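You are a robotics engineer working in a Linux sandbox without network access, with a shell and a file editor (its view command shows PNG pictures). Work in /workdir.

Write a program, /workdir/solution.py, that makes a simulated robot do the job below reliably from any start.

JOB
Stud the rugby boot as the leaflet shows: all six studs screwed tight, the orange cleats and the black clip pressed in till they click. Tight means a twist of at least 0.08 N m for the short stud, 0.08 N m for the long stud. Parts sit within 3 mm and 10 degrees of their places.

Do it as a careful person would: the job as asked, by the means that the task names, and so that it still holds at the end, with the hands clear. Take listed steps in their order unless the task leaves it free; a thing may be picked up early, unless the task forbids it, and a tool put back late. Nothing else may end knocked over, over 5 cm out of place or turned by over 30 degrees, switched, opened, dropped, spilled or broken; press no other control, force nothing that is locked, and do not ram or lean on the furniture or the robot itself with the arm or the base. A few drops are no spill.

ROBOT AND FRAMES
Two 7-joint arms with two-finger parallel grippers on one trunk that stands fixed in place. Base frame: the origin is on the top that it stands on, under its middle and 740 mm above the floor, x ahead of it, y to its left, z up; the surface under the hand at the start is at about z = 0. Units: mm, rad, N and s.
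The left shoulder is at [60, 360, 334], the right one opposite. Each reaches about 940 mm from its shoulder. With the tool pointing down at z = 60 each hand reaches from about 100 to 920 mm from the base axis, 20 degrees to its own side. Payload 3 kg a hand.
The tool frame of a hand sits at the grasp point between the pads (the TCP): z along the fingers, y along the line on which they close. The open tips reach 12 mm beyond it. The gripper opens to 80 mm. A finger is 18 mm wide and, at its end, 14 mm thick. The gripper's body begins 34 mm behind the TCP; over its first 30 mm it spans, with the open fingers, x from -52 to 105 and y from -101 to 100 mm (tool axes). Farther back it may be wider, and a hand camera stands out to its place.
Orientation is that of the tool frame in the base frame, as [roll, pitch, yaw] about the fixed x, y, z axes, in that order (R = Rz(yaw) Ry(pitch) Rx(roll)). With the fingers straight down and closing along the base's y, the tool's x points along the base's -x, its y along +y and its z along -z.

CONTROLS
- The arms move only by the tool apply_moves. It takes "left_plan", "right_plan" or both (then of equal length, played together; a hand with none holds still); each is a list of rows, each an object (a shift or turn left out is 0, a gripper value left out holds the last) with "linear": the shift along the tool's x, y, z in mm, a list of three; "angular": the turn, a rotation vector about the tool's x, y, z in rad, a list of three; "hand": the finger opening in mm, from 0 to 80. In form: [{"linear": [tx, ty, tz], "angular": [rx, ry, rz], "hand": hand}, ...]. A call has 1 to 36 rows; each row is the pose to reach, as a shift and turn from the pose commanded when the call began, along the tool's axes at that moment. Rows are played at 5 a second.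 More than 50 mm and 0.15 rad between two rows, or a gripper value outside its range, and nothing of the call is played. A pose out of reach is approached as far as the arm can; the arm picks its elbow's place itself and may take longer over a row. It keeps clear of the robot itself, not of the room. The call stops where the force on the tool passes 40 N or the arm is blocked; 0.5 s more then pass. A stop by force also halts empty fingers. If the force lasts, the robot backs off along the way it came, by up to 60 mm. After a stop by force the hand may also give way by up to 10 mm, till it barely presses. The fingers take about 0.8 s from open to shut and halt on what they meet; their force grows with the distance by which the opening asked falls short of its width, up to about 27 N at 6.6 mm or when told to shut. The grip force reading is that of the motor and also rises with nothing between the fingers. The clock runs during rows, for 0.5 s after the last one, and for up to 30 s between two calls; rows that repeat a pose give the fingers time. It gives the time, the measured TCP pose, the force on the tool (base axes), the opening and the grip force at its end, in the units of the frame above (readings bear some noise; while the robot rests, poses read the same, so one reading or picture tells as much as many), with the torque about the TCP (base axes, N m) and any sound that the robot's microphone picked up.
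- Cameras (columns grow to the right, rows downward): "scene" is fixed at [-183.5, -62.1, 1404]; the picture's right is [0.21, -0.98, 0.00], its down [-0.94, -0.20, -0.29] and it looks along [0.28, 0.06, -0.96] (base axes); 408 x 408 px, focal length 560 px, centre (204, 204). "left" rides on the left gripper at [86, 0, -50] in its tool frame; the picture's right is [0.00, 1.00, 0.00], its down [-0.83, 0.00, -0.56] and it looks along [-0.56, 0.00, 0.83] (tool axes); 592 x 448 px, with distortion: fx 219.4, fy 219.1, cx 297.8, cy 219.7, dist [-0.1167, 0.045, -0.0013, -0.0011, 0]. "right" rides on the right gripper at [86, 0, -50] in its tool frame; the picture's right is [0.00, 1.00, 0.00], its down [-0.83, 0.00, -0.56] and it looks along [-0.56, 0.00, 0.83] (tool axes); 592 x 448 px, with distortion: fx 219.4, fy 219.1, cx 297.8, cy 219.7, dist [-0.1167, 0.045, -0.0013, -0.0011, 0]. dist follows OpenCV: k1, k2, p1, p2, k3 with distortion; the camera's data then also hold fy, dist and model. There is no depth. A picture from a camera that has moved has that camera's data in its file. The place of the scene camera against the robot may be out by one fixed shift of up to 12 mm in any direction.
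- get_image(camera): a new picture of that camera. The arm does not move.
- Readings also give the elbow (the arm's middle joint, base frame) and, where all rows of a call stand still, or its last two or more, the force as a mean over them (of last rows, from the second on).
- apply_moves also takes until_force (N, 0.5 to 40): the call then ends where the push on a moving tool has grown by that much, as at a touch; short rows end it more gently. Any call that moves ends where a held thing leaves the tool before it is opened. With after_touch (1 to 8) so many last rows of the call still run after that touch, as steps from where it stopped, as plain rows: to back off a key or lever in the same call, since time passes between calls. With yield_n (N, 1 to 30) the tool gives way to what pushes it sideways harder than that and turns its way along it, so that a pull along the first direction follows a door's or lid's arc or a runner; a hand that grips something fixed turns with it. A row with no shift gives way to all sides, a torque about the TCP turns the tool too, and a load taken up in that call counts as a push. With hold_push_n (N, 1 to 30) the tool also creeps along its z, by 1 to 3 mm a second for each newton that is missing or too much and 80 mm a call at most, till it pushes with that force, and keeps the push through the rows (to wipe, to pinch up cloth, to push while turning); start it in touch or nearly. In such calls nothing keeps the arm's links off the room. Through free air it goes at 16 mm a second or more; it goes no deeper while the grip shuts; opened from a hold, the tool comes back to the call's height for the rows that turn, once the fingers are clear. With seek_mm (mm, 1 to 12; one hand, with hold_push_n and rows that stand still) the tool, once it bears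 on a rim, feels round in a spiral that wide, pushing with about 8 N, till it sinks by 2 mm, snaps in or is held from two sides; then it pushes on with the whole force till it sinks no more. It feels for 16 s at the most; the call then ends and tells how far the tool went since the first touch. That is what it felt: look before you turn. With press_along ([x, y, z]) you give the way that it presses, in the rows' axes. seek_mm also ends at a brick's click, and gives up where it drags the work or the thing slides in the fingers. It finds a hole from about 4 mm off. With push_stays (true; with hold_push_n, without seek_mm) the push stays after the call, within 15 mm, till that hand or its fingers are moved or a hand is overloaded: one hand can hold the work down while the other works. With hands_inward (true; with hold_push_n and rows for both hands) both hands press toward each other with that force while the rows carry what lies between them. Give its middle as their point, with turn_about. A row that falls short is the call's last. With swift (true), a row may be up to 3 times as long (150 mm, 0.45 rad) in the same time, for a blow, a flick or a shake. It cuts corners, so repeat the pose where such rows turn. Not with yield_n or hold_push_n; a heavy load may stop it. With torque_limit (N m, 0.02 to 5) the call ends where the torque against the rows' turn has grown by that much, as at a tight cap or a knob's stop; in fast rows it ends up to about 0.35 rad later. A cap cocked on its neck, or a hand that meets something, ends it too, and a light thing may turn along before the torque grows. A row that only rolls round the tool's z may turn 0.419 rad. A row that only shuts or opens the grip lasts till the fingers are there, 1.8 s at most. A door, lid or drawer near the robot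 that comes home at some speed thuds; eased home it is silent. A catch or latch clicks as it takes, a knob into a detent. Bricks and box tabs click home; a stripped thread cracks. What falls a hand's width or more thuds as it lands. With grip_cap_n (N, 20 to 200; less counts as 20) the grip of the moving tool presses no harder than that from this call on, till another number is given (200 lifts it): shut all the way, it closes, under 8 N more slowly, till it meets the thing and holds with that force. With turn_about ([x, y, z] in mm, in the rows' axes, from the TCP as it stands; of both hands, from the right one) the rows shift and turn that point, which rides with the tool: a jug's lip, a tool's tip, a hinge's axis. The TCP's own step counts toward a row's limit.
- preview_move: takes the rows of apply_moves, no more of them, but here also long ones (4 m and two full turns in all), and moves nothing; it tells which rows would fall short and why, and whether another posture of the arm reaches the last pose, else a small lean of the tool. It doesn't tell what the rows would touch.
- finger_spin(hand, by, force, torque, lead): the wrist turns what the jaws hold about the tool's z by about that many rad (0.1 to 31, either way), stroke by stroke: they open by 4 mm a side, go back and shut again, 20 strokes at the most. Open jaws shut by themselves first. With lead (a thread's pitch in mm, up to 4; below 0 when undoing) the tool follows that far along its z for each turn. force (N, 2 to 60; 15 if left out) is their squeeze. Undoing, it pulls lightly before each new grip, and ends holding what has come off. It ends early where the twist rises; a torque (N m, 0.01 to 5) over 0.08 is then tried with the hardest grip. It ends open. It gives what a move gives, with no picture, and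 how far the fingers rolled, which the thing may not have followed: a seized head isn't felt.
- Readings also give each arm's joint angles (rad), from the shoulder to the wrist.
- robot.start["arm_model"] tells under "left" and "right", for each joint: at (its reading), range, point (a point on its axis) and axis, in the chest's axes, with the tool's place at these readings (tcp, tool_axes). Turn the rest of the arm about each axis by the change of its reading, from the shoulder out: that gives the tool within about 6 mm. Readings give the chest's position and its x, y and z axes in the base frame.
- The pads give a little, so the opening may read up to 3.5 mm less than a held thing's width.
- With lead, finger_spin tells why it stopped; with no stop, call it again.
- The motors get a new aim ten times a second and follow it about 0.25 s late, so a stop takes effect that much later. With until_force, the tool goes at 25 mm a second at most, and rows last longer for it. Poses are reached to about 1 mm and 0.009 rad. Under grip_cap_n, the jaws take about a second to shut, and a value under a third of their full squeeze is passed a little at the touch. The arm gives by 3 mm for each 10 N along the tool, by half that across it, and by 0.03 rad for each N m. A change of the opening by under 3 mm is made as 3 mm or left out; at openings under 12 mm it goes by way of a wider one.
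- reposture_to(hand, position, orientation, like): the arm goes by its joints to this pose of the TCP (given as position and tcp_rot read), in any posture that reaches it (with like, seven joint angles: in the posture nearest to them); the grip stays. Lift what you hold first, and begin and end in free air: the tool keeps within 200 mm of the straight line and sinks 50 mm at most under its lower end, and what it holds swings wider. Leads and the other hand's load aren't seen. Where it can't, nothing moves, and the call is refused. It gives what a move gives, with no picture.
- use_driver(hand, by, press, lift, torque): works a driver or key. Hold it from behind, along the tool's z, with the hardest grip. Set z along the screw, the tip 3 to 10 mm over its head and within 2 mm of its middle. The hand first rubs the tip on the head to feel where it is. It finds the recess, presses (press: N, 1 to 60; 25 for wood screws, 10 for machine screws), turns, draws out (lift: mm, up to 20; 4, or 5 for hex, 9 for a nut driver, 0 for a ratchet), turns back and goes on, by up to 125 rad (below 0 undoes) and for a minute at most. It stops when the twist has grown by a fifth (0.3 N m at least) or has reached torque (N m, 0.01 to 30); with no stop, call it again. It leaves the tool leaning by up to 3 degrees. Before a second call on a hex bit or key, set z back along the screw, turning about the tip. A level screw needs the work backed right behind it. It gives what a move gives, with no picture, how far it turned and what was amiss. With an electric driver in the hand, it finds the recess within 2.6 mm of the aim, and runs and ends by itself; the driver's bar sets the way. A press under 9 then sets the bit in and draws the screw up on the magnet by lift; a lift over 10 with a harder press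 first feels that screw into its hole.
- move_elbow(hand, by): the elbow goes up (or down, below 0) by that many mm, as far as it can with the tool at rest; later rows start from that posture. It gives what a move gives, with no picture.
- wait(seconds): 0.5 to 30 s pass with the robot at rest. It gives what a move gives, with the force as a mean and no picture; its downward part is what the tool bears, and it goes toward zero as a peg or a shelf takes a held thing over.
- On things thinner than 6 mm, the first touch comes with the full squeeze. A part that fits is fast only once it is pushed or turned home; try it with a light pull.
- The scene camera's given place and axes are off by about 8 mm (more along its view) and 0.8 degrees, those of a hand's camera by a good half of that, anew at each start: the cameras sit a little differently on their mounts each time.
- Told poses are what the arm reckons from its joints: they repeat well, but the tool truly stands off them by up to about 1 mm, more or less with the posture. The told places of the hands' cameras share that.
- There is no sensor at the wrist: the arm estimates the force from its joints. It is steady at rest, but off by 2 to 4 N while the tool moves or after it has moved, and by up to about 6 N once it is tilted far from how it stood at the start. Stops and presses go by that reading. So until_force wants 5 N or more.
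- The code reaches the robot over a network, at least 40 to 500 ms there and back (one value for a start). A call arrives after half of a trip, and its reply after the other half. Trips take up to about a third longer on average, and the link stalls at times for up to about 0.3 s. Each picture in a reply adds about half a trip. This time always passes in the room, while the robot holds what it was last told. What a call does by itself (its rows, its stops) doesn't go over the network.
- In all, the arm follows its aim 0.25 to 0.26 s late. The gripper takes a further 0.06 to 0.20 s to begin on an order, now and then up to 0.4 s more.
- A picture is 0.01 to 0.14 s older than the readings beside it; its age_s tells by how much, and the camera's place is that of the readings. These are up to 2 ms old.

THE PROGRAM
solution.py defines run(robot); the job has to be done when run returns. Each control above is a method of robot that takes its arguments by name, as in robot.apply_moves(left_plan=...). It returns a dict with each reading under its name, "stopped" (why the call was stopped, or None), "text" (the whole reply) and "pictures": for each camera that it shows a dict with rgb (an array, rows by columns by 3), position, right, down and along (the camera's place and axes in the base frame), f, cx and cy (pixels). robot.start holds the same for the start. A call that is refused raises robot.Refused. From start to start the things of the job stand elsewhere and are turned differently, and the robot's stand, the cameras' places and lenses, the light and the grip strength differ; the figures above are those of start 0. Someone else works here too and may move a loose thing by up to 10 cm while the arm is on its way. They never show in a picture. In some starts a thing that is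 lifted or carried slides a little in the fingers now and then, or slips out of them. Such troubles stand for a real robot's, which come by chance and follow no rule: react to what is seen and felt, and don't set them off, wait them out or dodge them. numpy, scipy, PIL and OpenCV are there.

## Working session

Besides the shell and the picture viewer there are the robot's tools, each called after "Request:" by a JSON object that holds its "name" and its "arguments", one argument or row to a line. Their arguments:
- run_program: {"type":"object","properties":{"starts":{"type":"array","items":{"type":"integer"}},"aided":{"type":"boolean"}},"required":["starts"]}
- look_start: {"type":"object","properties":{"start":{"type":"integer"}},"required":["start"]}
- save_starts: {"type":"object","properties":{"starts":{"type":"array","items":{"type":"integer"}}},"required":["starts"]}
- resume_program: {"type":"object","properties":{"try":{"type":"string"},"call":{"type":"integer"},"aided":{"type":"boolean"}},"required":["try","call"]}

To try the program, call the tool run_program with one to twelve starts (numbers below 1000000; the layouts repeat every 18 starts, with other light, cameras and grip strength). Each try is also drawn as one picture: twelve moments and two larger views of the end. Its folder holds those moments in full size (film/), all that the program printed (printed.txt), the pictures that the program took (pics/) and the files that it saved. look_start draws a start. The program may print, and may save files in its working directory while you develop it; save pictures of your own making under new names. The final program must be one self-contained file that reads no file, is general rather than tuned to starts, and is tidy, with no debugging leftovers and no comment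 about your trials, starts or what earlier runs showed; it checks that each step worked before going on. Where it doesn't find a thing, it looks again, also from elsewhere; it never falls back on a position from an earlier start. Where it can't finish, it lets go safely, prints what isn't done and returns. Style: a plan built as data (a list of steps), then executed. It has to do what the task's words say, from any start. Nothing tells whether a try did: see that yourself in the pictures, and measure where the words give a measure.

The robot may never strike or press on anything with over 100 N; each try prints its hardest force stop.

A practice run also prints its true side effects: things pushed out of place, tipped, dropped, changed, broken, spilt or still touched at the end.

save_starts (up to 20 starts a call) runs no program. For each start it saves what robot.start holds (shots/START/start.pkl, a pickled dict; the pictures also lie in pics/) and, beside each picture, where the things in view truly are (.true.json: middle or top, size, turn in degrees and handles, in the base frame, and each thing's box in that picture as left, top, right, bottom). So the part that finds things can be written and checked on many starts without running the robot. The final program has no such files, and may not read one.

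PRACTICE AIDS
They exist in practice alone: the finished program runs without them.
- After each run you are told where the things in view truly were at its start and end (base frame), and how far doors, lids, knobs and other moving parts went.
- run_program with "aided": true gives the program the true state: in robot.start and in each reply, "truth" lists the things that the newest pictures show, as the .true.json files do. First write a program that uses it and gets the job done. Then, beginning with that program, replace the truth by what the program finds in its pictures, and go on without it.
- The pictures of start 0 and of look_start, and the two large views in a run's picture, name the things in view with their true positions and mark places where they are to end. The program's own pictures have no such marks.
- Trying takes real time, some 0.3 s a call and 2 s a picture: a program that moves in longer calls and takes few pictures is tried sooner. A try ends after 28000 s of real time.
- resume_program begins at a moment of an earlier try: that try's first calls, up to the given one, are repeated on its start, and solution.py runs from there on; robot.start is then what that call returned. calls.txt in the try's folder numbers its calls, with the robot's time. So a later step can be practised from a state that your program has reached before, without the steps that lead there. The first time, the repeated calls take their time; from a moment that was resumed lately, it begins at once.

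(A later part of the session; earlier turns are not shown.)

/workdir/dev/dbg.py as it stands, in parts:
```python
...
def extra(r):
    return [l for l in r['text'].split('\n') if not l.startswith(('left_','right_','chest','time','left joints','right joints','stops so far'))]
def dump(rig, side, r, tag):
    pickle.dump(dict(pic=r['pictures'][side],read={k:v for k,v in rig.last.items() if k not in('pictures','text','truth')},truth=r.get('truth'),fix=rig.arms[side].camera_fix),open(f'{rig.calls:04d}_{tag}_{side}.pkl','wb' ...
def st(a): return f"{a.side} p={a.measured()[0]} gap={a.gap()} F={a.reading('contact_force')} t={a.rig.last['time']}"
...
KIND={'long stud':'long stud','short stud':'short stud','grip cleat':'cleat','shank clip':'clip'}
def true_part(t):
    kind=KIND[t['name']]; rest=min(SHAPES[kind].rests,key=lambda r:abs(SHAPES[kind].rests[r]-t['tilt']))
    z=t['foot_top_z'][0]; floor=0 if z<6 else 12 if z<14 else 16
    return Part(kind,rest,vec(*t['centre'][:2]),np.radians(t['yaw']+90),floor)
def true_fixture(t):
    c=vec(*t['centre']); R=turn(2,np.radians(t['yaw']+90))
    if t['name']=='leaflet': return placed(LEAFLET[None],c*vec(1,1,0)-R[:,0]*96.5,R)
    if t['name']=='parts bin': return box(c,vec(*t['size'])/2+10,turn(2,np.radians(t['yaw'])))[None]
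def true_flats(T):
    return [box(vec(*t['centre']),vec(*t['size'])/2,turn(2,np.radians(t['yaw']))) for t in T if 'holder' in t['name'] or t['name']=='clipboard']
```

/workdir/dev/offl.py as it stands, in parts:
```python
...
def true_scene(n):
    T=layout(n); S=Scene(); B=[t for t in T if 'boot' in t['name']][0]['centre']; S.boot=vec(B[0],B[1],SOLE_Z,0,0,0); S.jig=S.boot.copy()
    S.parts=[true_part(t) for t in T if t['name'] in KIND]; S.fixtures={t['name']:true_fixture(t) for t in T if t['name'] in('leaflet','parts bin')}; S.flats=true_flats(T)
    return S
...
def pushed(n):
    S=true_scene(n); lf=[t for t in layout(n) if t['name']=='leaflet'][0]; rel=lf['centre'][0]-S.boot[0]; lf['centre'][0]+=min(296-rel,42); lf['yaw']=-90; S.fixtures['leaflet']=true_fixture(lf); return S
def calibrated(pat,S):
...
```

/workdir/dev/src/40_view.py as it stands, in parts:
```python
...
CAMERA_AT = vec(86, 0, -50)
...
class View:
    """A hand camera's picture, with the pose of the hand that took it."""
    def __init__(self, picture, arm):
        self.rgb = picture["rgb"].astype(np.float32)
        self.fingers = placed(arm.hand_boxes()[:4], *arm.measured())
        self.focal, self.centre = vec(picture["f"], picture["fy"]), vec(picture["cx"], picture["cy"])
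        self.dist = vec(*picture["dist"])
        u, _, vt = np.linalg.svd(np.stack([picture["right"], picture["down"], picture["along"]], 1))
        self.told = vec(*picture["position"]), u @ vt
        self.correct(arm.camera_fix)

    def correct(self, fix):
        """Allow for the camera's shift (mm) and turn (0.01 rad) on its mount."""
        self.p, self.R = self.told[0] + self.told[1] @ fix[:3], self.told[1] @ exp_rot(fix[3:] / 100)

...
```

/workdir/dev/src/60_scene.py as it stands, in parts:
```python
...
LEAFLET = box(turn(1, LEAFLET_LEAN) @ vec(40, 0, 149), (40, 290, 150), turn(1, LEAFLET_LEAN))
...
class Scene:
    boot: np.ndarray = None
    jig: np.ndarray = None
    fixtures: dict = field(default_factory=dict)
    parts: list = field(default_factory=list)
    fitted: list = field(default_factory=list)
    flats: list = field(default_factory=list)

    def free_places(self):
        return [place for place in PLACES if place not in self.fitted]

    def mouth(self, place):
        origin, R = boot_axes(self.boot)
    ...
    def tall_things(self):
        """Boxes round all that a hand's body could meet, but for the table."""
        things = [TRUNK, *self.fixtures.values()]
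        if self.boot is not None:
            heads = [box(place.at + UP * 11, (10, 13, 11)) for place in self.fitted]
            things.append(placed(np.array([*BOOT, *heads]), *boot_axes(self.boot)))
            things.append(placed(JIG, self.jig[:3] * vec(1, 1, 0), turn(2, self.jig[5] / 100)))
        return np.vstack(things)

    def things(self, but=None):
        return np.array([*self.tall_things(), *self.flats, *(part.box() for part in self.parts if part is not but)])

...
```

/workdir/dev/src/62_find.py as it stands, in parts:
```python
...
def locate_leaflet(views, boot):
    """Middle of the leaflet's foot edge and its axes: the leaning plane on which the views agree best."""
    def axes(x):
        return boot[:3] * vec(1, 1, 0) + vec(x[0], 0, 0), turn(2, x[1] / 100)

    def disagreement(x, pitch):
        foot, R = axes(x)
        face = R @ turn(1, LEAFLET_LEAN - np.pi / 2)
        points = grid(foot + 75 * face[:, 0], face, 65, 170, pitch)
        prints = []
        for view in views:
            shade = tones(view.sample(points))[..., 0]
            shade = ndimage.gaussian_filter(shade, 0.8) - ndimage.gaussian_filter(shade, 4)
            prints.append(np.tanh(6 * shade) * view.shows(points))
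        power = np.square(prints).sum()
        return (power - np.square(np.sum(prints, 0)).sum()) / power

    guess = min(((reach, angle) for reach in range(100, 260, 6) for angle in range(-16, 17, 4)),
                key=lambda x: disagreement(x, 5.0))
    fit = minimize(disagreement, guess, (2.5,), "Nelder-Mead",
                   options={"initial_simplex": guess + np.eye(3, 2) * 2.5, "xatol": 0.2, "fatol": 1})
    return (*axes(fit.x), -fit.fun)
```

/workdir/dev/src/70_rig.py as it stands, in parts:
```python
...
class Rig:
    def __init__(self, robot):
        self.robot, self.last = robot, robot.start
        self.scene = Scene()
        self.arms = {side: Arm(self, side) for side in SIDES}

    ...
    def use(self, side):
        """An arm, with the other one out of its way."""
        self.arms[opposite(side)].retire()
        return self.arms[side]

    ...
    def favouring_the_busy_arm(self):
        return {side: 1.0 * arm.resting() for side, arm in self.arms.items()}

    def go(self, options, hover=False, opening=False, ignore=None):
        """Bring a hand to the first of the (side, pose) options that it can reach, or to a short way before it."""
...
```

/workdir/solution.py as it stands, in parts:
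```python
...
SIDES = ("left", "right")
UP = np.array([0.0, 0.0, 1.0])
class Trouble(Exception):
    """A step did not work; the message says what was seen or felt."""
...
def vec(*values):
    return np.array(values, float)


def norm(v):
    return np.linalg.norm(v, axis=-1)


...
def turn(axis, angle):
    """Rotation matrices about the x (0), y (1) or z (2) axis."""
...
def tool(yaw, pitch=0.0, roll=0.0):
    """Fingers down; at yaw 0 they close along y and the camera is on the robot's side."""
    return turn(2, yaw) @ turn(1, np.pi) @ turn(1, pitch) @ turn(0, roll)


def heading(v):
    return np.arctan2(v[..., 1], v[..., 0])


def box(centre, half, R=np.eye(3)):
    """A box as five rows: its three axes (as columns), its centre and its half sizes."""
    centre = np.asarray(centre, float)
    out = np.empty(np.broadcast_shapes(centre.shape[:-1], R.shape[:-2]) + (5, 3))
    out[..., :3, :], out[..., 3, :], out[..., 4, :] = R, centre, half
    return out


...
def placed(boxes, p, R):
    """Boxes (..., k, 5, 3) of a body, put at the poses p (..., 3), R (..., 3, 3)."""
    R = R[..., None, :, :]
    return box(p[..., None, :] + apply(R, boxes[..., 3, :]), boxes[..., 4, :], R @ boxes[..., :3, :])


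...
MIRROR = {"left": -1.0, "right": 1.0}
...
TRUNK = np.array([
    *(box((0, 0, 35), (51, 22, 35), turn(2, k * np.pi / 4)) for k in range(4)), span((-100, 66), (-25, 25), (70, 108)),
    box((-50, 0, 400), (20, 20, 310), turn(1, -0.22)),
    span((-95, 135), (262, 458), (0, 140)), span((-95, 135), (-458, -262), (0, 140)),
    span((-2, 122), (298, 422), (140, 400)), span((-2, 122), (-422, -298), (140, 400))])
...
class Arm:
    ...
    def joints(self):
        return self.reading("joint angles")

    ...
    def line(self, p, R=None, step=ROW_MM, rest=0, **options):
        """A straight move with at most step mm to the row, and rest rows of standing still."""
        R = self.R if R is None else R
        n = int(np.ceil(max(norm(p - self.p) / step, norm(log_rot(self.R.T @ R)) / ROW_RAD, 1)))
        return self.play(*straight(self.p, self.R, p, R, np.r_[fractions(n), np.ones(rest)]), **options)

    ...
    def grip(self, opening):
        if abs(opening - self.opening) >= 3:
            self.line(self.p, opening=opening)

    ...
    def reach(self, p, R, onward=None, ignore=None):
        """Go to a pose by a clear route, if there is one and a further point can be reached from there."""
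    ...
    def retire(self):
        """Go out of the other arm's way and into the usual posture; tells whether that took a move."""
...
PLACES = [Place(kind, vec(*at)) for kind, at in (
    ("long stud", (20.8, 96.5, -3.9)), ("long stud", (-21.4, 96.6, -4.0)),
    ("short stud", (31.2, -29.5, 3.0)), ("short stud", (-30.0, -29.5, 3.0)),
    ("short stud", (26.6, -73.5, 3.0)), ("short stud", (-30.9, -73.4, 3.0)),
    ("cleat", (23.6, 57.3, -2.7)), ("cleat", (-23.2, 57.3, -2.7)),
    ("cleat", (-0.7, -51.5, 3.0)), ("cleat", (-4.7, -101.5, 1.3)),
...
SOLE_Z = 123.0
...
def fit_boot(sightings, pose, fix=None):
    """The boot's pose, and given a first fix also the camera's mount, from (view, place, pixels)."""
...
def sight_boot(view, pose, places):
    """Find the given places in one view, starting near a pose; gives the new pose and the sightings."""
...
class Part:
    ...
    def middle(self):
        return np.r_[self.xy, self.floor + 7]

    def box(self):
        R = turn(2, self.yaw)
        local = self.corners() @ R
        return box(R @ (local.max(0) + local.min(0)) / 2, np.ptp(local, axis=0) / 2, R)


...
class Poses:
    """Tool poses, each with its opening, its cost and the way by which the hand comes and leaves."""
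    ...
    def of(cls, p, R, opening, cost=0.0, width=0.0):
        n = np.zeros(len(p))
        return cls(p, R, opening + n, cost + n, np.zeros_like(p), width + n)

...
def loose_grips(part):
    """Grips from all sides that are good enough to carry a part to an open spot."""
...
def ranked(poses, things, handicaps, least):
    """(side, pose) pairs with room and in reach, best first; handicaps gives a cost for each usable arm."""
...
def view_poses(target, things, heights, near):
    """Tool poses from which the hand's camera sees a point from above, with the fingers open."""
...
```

View /workdir/m1.png

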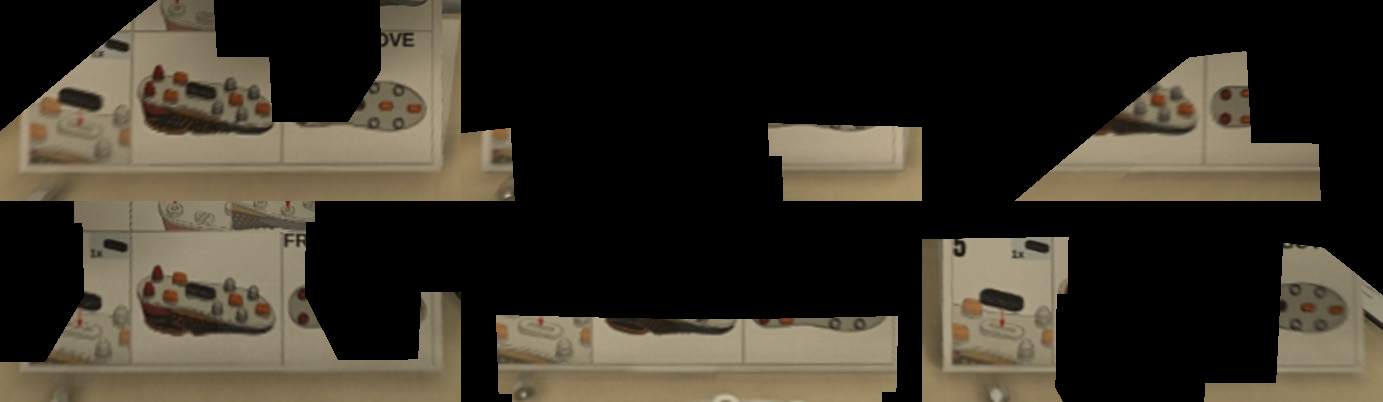

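```bash
cd /workdir/dev; cat > src/75_look.py <<'E'


# ---------------------------------------------------------------- looking round

SWEEP = ((400, 130, 0.2), (190, 125, 0.45), (310, 340, 0.45))
SWEEP_Z = 370.0
SWEEP_SHIFTS = ((0, 0), (60, -50), (20, 70))
ROUND_THE_BOOT = (((-30, 0, 260), 0.0, 0.3), ((0, -30, 250), 1.57, 0.2), ((30, 0, 260), 3.1, 0.2), ((60, 0, 280), 0.0, 0.45))
LEAFLET_PUSH = 40.0


def look_from(rig, arm, eye, yaw, pitch):
    """The view from a camera position, as a list that is empty if the arm can't get there."""
    R = tool(yaw, pitch)
    p = eye - R @ CAMERA_AT
    arm.grip(80)
    return [rig.look(arm)] if arm.reach(p, R) or arm.retire() and arm.reach(p, R) else []


def sweep(rig):
    """Views of the whole table from both hands, each time from other places."""
    dx, dy = SWEEP_SHIFTS[rig.sweeps % len(SWEEP_SHIFTS)]
    rig.sweeps += 1
    views = []
    for side in sorted(SIDES, key=rig.favouring_the_busy_arm().get):
        arm = rig.use(side)
        for x, y, pitch in SWEEP:
            views += look_from(rig, arm, vec(x + dx, -MIRROR[side] * (y + dy), SWEEP_Z), 0.0, pitch)
    return views


def find_boot(rig):
    """Find the boot, and learn on it how each hand's camera sits on its mount."""
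    scene = rig.scene
    views = sweep(rig)
    pose, score = match_sole(views, vec(320, 0, SOLE_Z, 0, 0, 0), PLACES, 260, np.radians(np.arange(-30, 31, 2)), 1.5)
    if score < 0.1:
        raise Trouble("the boot's sockets do not show in the pictures")
    scene.boot = scene.jig = pose
    for side in sorted(SIDES, key=rig.favouring_the_busy_arm().get):
        arm, s = rig.use(side), MIRROR[side]
        close = [view for eye, yaw, pitch in ROUND_THE_BOOT
                 for view in look_from(rig, arm, pose[:3] * vec(1, 1, 0) + eye * vec(1, s, 1), s * yaw, pitch)]
        sightings = [sighting for view in close for sighting in sight_boot(view, scene.boot, PLACES)[1]]
        scene.boot, arm.camera_fix, agreeing = fit_boot(sightings, scene.boot, np.zeros(6))
        if len(agreeing) < 18:
            arm.camera_fix = np.zeros(6)
            raise Trouble(f"the {side} camera shows only {len(agreeing)} clear sockets and slots in {len(close)} views")
        views += close
    scene.jig = scene.boot
    for view in views:
        view.correct(rig.arms[view.side].camera_fix)
    rig.views = views


def make_room(rig):
    """Slide the leaflet's stand a little way back from the parts at its foot."""
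    scene = rig.scene
    foot, axes = scene.leaflet
    R, way = tool(heading(axes[:, 0]), -0.6), axes[:, 0]
    touch = foot + way * 55 + UP * 130
    options = Poses.of((touch - way * 20)[None], R[None], 80)
    arm, _ = rig.go([(side, options[0]) for side in sorted(SIDES, key=rig.favouring_the_busy_arm().get)], opening=True)
    if not arm:
        raise Trouble("no hand reaches the leaflet")
    scene.leaflet_slid = True
    arm.line(touch + way * LEAFLET_PUSH, step=3, until_force=14)
    arm.line(touch - way * 20)
    survey(rig)
E
python - <<'E'
import re
def sub(f,a,b):
    s=open(f).read(); assert a in s,(f,a); open(f,'w').write(s.replace(a,b))
sub('src/40_view.py','        self.rgb = picture["rgb"].astype(np.float32)\n','        self.side, self.rgb = arm.side, picture["rgb"].astype(np.float32)\n')
sub('src/70_rig.py','        self.scene = Scene()\n','        self.scene, self.views, self.sweeps = Scene(), [], 0\n')
sub('src/60_scene.py','    fixtures: dict = field(default_factory=dict)\n','    leaflet: tuple = None\n    leaflet_slid: bool = False\n    bins: list = field(default_factory=list)\n')
sub('src/60_scene.py','''        things = [TRUNK, *self.fixtures.values()]
''','''        things = [TRUNK, np.reshape(self.bins, (-1, 5, 3))]
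        if self.leaflet is not None:
            things.append(placed(LEAFLET[None], *self.leaflet))
''')
sub('src/62_find.py','    return (*axes(fit.x), -fit.fun)\n','    return axes(fit.x), -fit.fun\n')
sub('offl.py',"S.fixtures={t['name']:true_fixture(t) for t in T if t['name'] in('leaflet','parts bin')}; S.flats=true_flats(T)","true_fixtures(S,T)")
sub('offl.py',"S.fixtures['leaflet']=true_fixture(lf)","S.leaflet=true_leaflet(lf)")
s=open('dbg.py').read()
s=s[:s.index('def true_fixture(t)')]+'''def true_leaflet(t):
    R=turn(2,np.radians(t['yaw']+90)); return vec(*t['centre'])*vec(1,1,0)-R[:,0]*98,R
def true_fixtures(S,T,leaflet=True):
    for t in T:
        if t['name']=='leaflet' and leaflet: S.leaflet=true_leaflet(t)
        if t['name']=='parts bin': S.bins=[box(vec(*t['centre']),vec(*t['size'])/2+10,turn(2,np.radians(t['yaw'])))]
    S.flats=true_flats(T)
'''+s[s.index('def true_flats'):]
open('dbg.py','w').write(s)
E
cat > log.py <<'E'
# ---- logging
import inspect as I
def _note(rig,r):
    T=r.get('truth') or []; rig.T=getattr(rig,'T',[]); rig.lastT=T
    for t in T:
        if t['name'] not in KIND: rig.T=[x for x in rig.T if x['name']!=t['name']]+[t]
    return T
_call=Rig.call
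def call(s,name,**k):
    r=_call(s,name,**k); s.calls=getattr(s,'calls',0)+1
    side=k.get('hand') or ('left' if 'left_plan' in k else 'right')
    where='>'.join(f.function for f in I.stack(0)[1:6][::-1] if f.function not in('play','call','run','<module>'))
    with open('log.txt','a') as f: print(s.calls,name[:5],where,st(s.arms[side]),s.arms[side].joints(),[e[:100] for e in extra(r)] or '',file=f)
    return r
Rig.call=call
def look(s,arm,tag=None):
    names=[f.function for f in I.stack(0)[1:5] if f.function not in('look_from','<listcomp>')]
    arm.line(arm.p); r=s.robot.get_image(camera=arm.side); s.calls+=1; _note(s,r); dump(s,arm.side,r,tag or names[0])
    v=View(r['pictures'][arm.side],arm); v.r=r; v.n=s.calls; return v
Rig.look=look
def loose(T): return [true_part(t) for t in T if t['name'] in KIND and t['centre'][2]<40]
def merge(rig,parts):
    for p in parts:
        rig.scene.parts=[q for q in rig.scene.parts if not(q.kind==p.kind and norm(q.xy-p.xy)<8)]+[p]
E
cat > e_data.py <<'E'
def survey(rig):
    S=rig.scene; views,rig.views=rig.views or sweep(rig),[]; S.parts=[]
    for v in views: merge(rig,loose(v.r['truth']))
    true_fixtures(S,rig.T,False); S.leaflet,sc=locate_leaflet(views,S.boot)
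    lf=[t for t in rig.T if t['name']=='leaflet'][0]; print('leaflet',S.leaflet[0],np.degrees(heading(S.leaflet[1][:,0])),sc,'true',lf['centre'],lf['yaw']+90,len(S.parts),rig.last['time'])
def run(robot):
    rig=Rig(robot); rig.calls=0; S=rig.scene
    global match_sole
    ms=match_sole
    def match_sole(*a):
        r=ms(*a)
        if a[3]>100: print('sole',r)
        return r
    find_boot(rig); print('boot',S.boot,[a.camera_fix for a in rig.arms.values()],[t['centre'] for t in rig.T if 'boot' in t['name']],rig.last['time'])
    survey(rig); make_room(rig)
    for part in sorted(S.parts,key=lambda p:p.xy[1]):
        try:
            h=rig.favouring_the_busy_arm()
            arm,_=rig.go(ranked(view_poses(part.middle(),S.tall_things(),(125,150,185,230),rig.arms[min(h,key=h.get)].R),S.things(),h,10),opening=True)
            if not arm: print('no view',part); continue
            rig.look(arm,'close')
            c=[p for p in loose(rig.lastT) if p.kind==part.kind and norm(p.xy-part.xy)<3]
            if not c: print('gone',part); S.parts.remove(part); merge(rig,loose(rig.lastT)); continue
            arm,g=rig.go(ranked(loose_grips(part),S.things(part),rig.favouring_the_busy_arm(),0.1),hover=True,opening=True,ignore=part)
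            if not arm: print('no grip',part); continue
            rig.look(arm,'hover'); print(part.kind,part.xy,arm.side,round(g.cost,1),rig.last['time'])
        except Trouble as e: print('TROUBLE',e)
E
cat log.py e_data.py > e.py; ./build.sh e.py; python -c "import ast;ast.parse(open('/workdir/solution.py').read())"; sed -i 's/^def make_room(rig,part).*//' stubs.py
```

```text
(no output)
```

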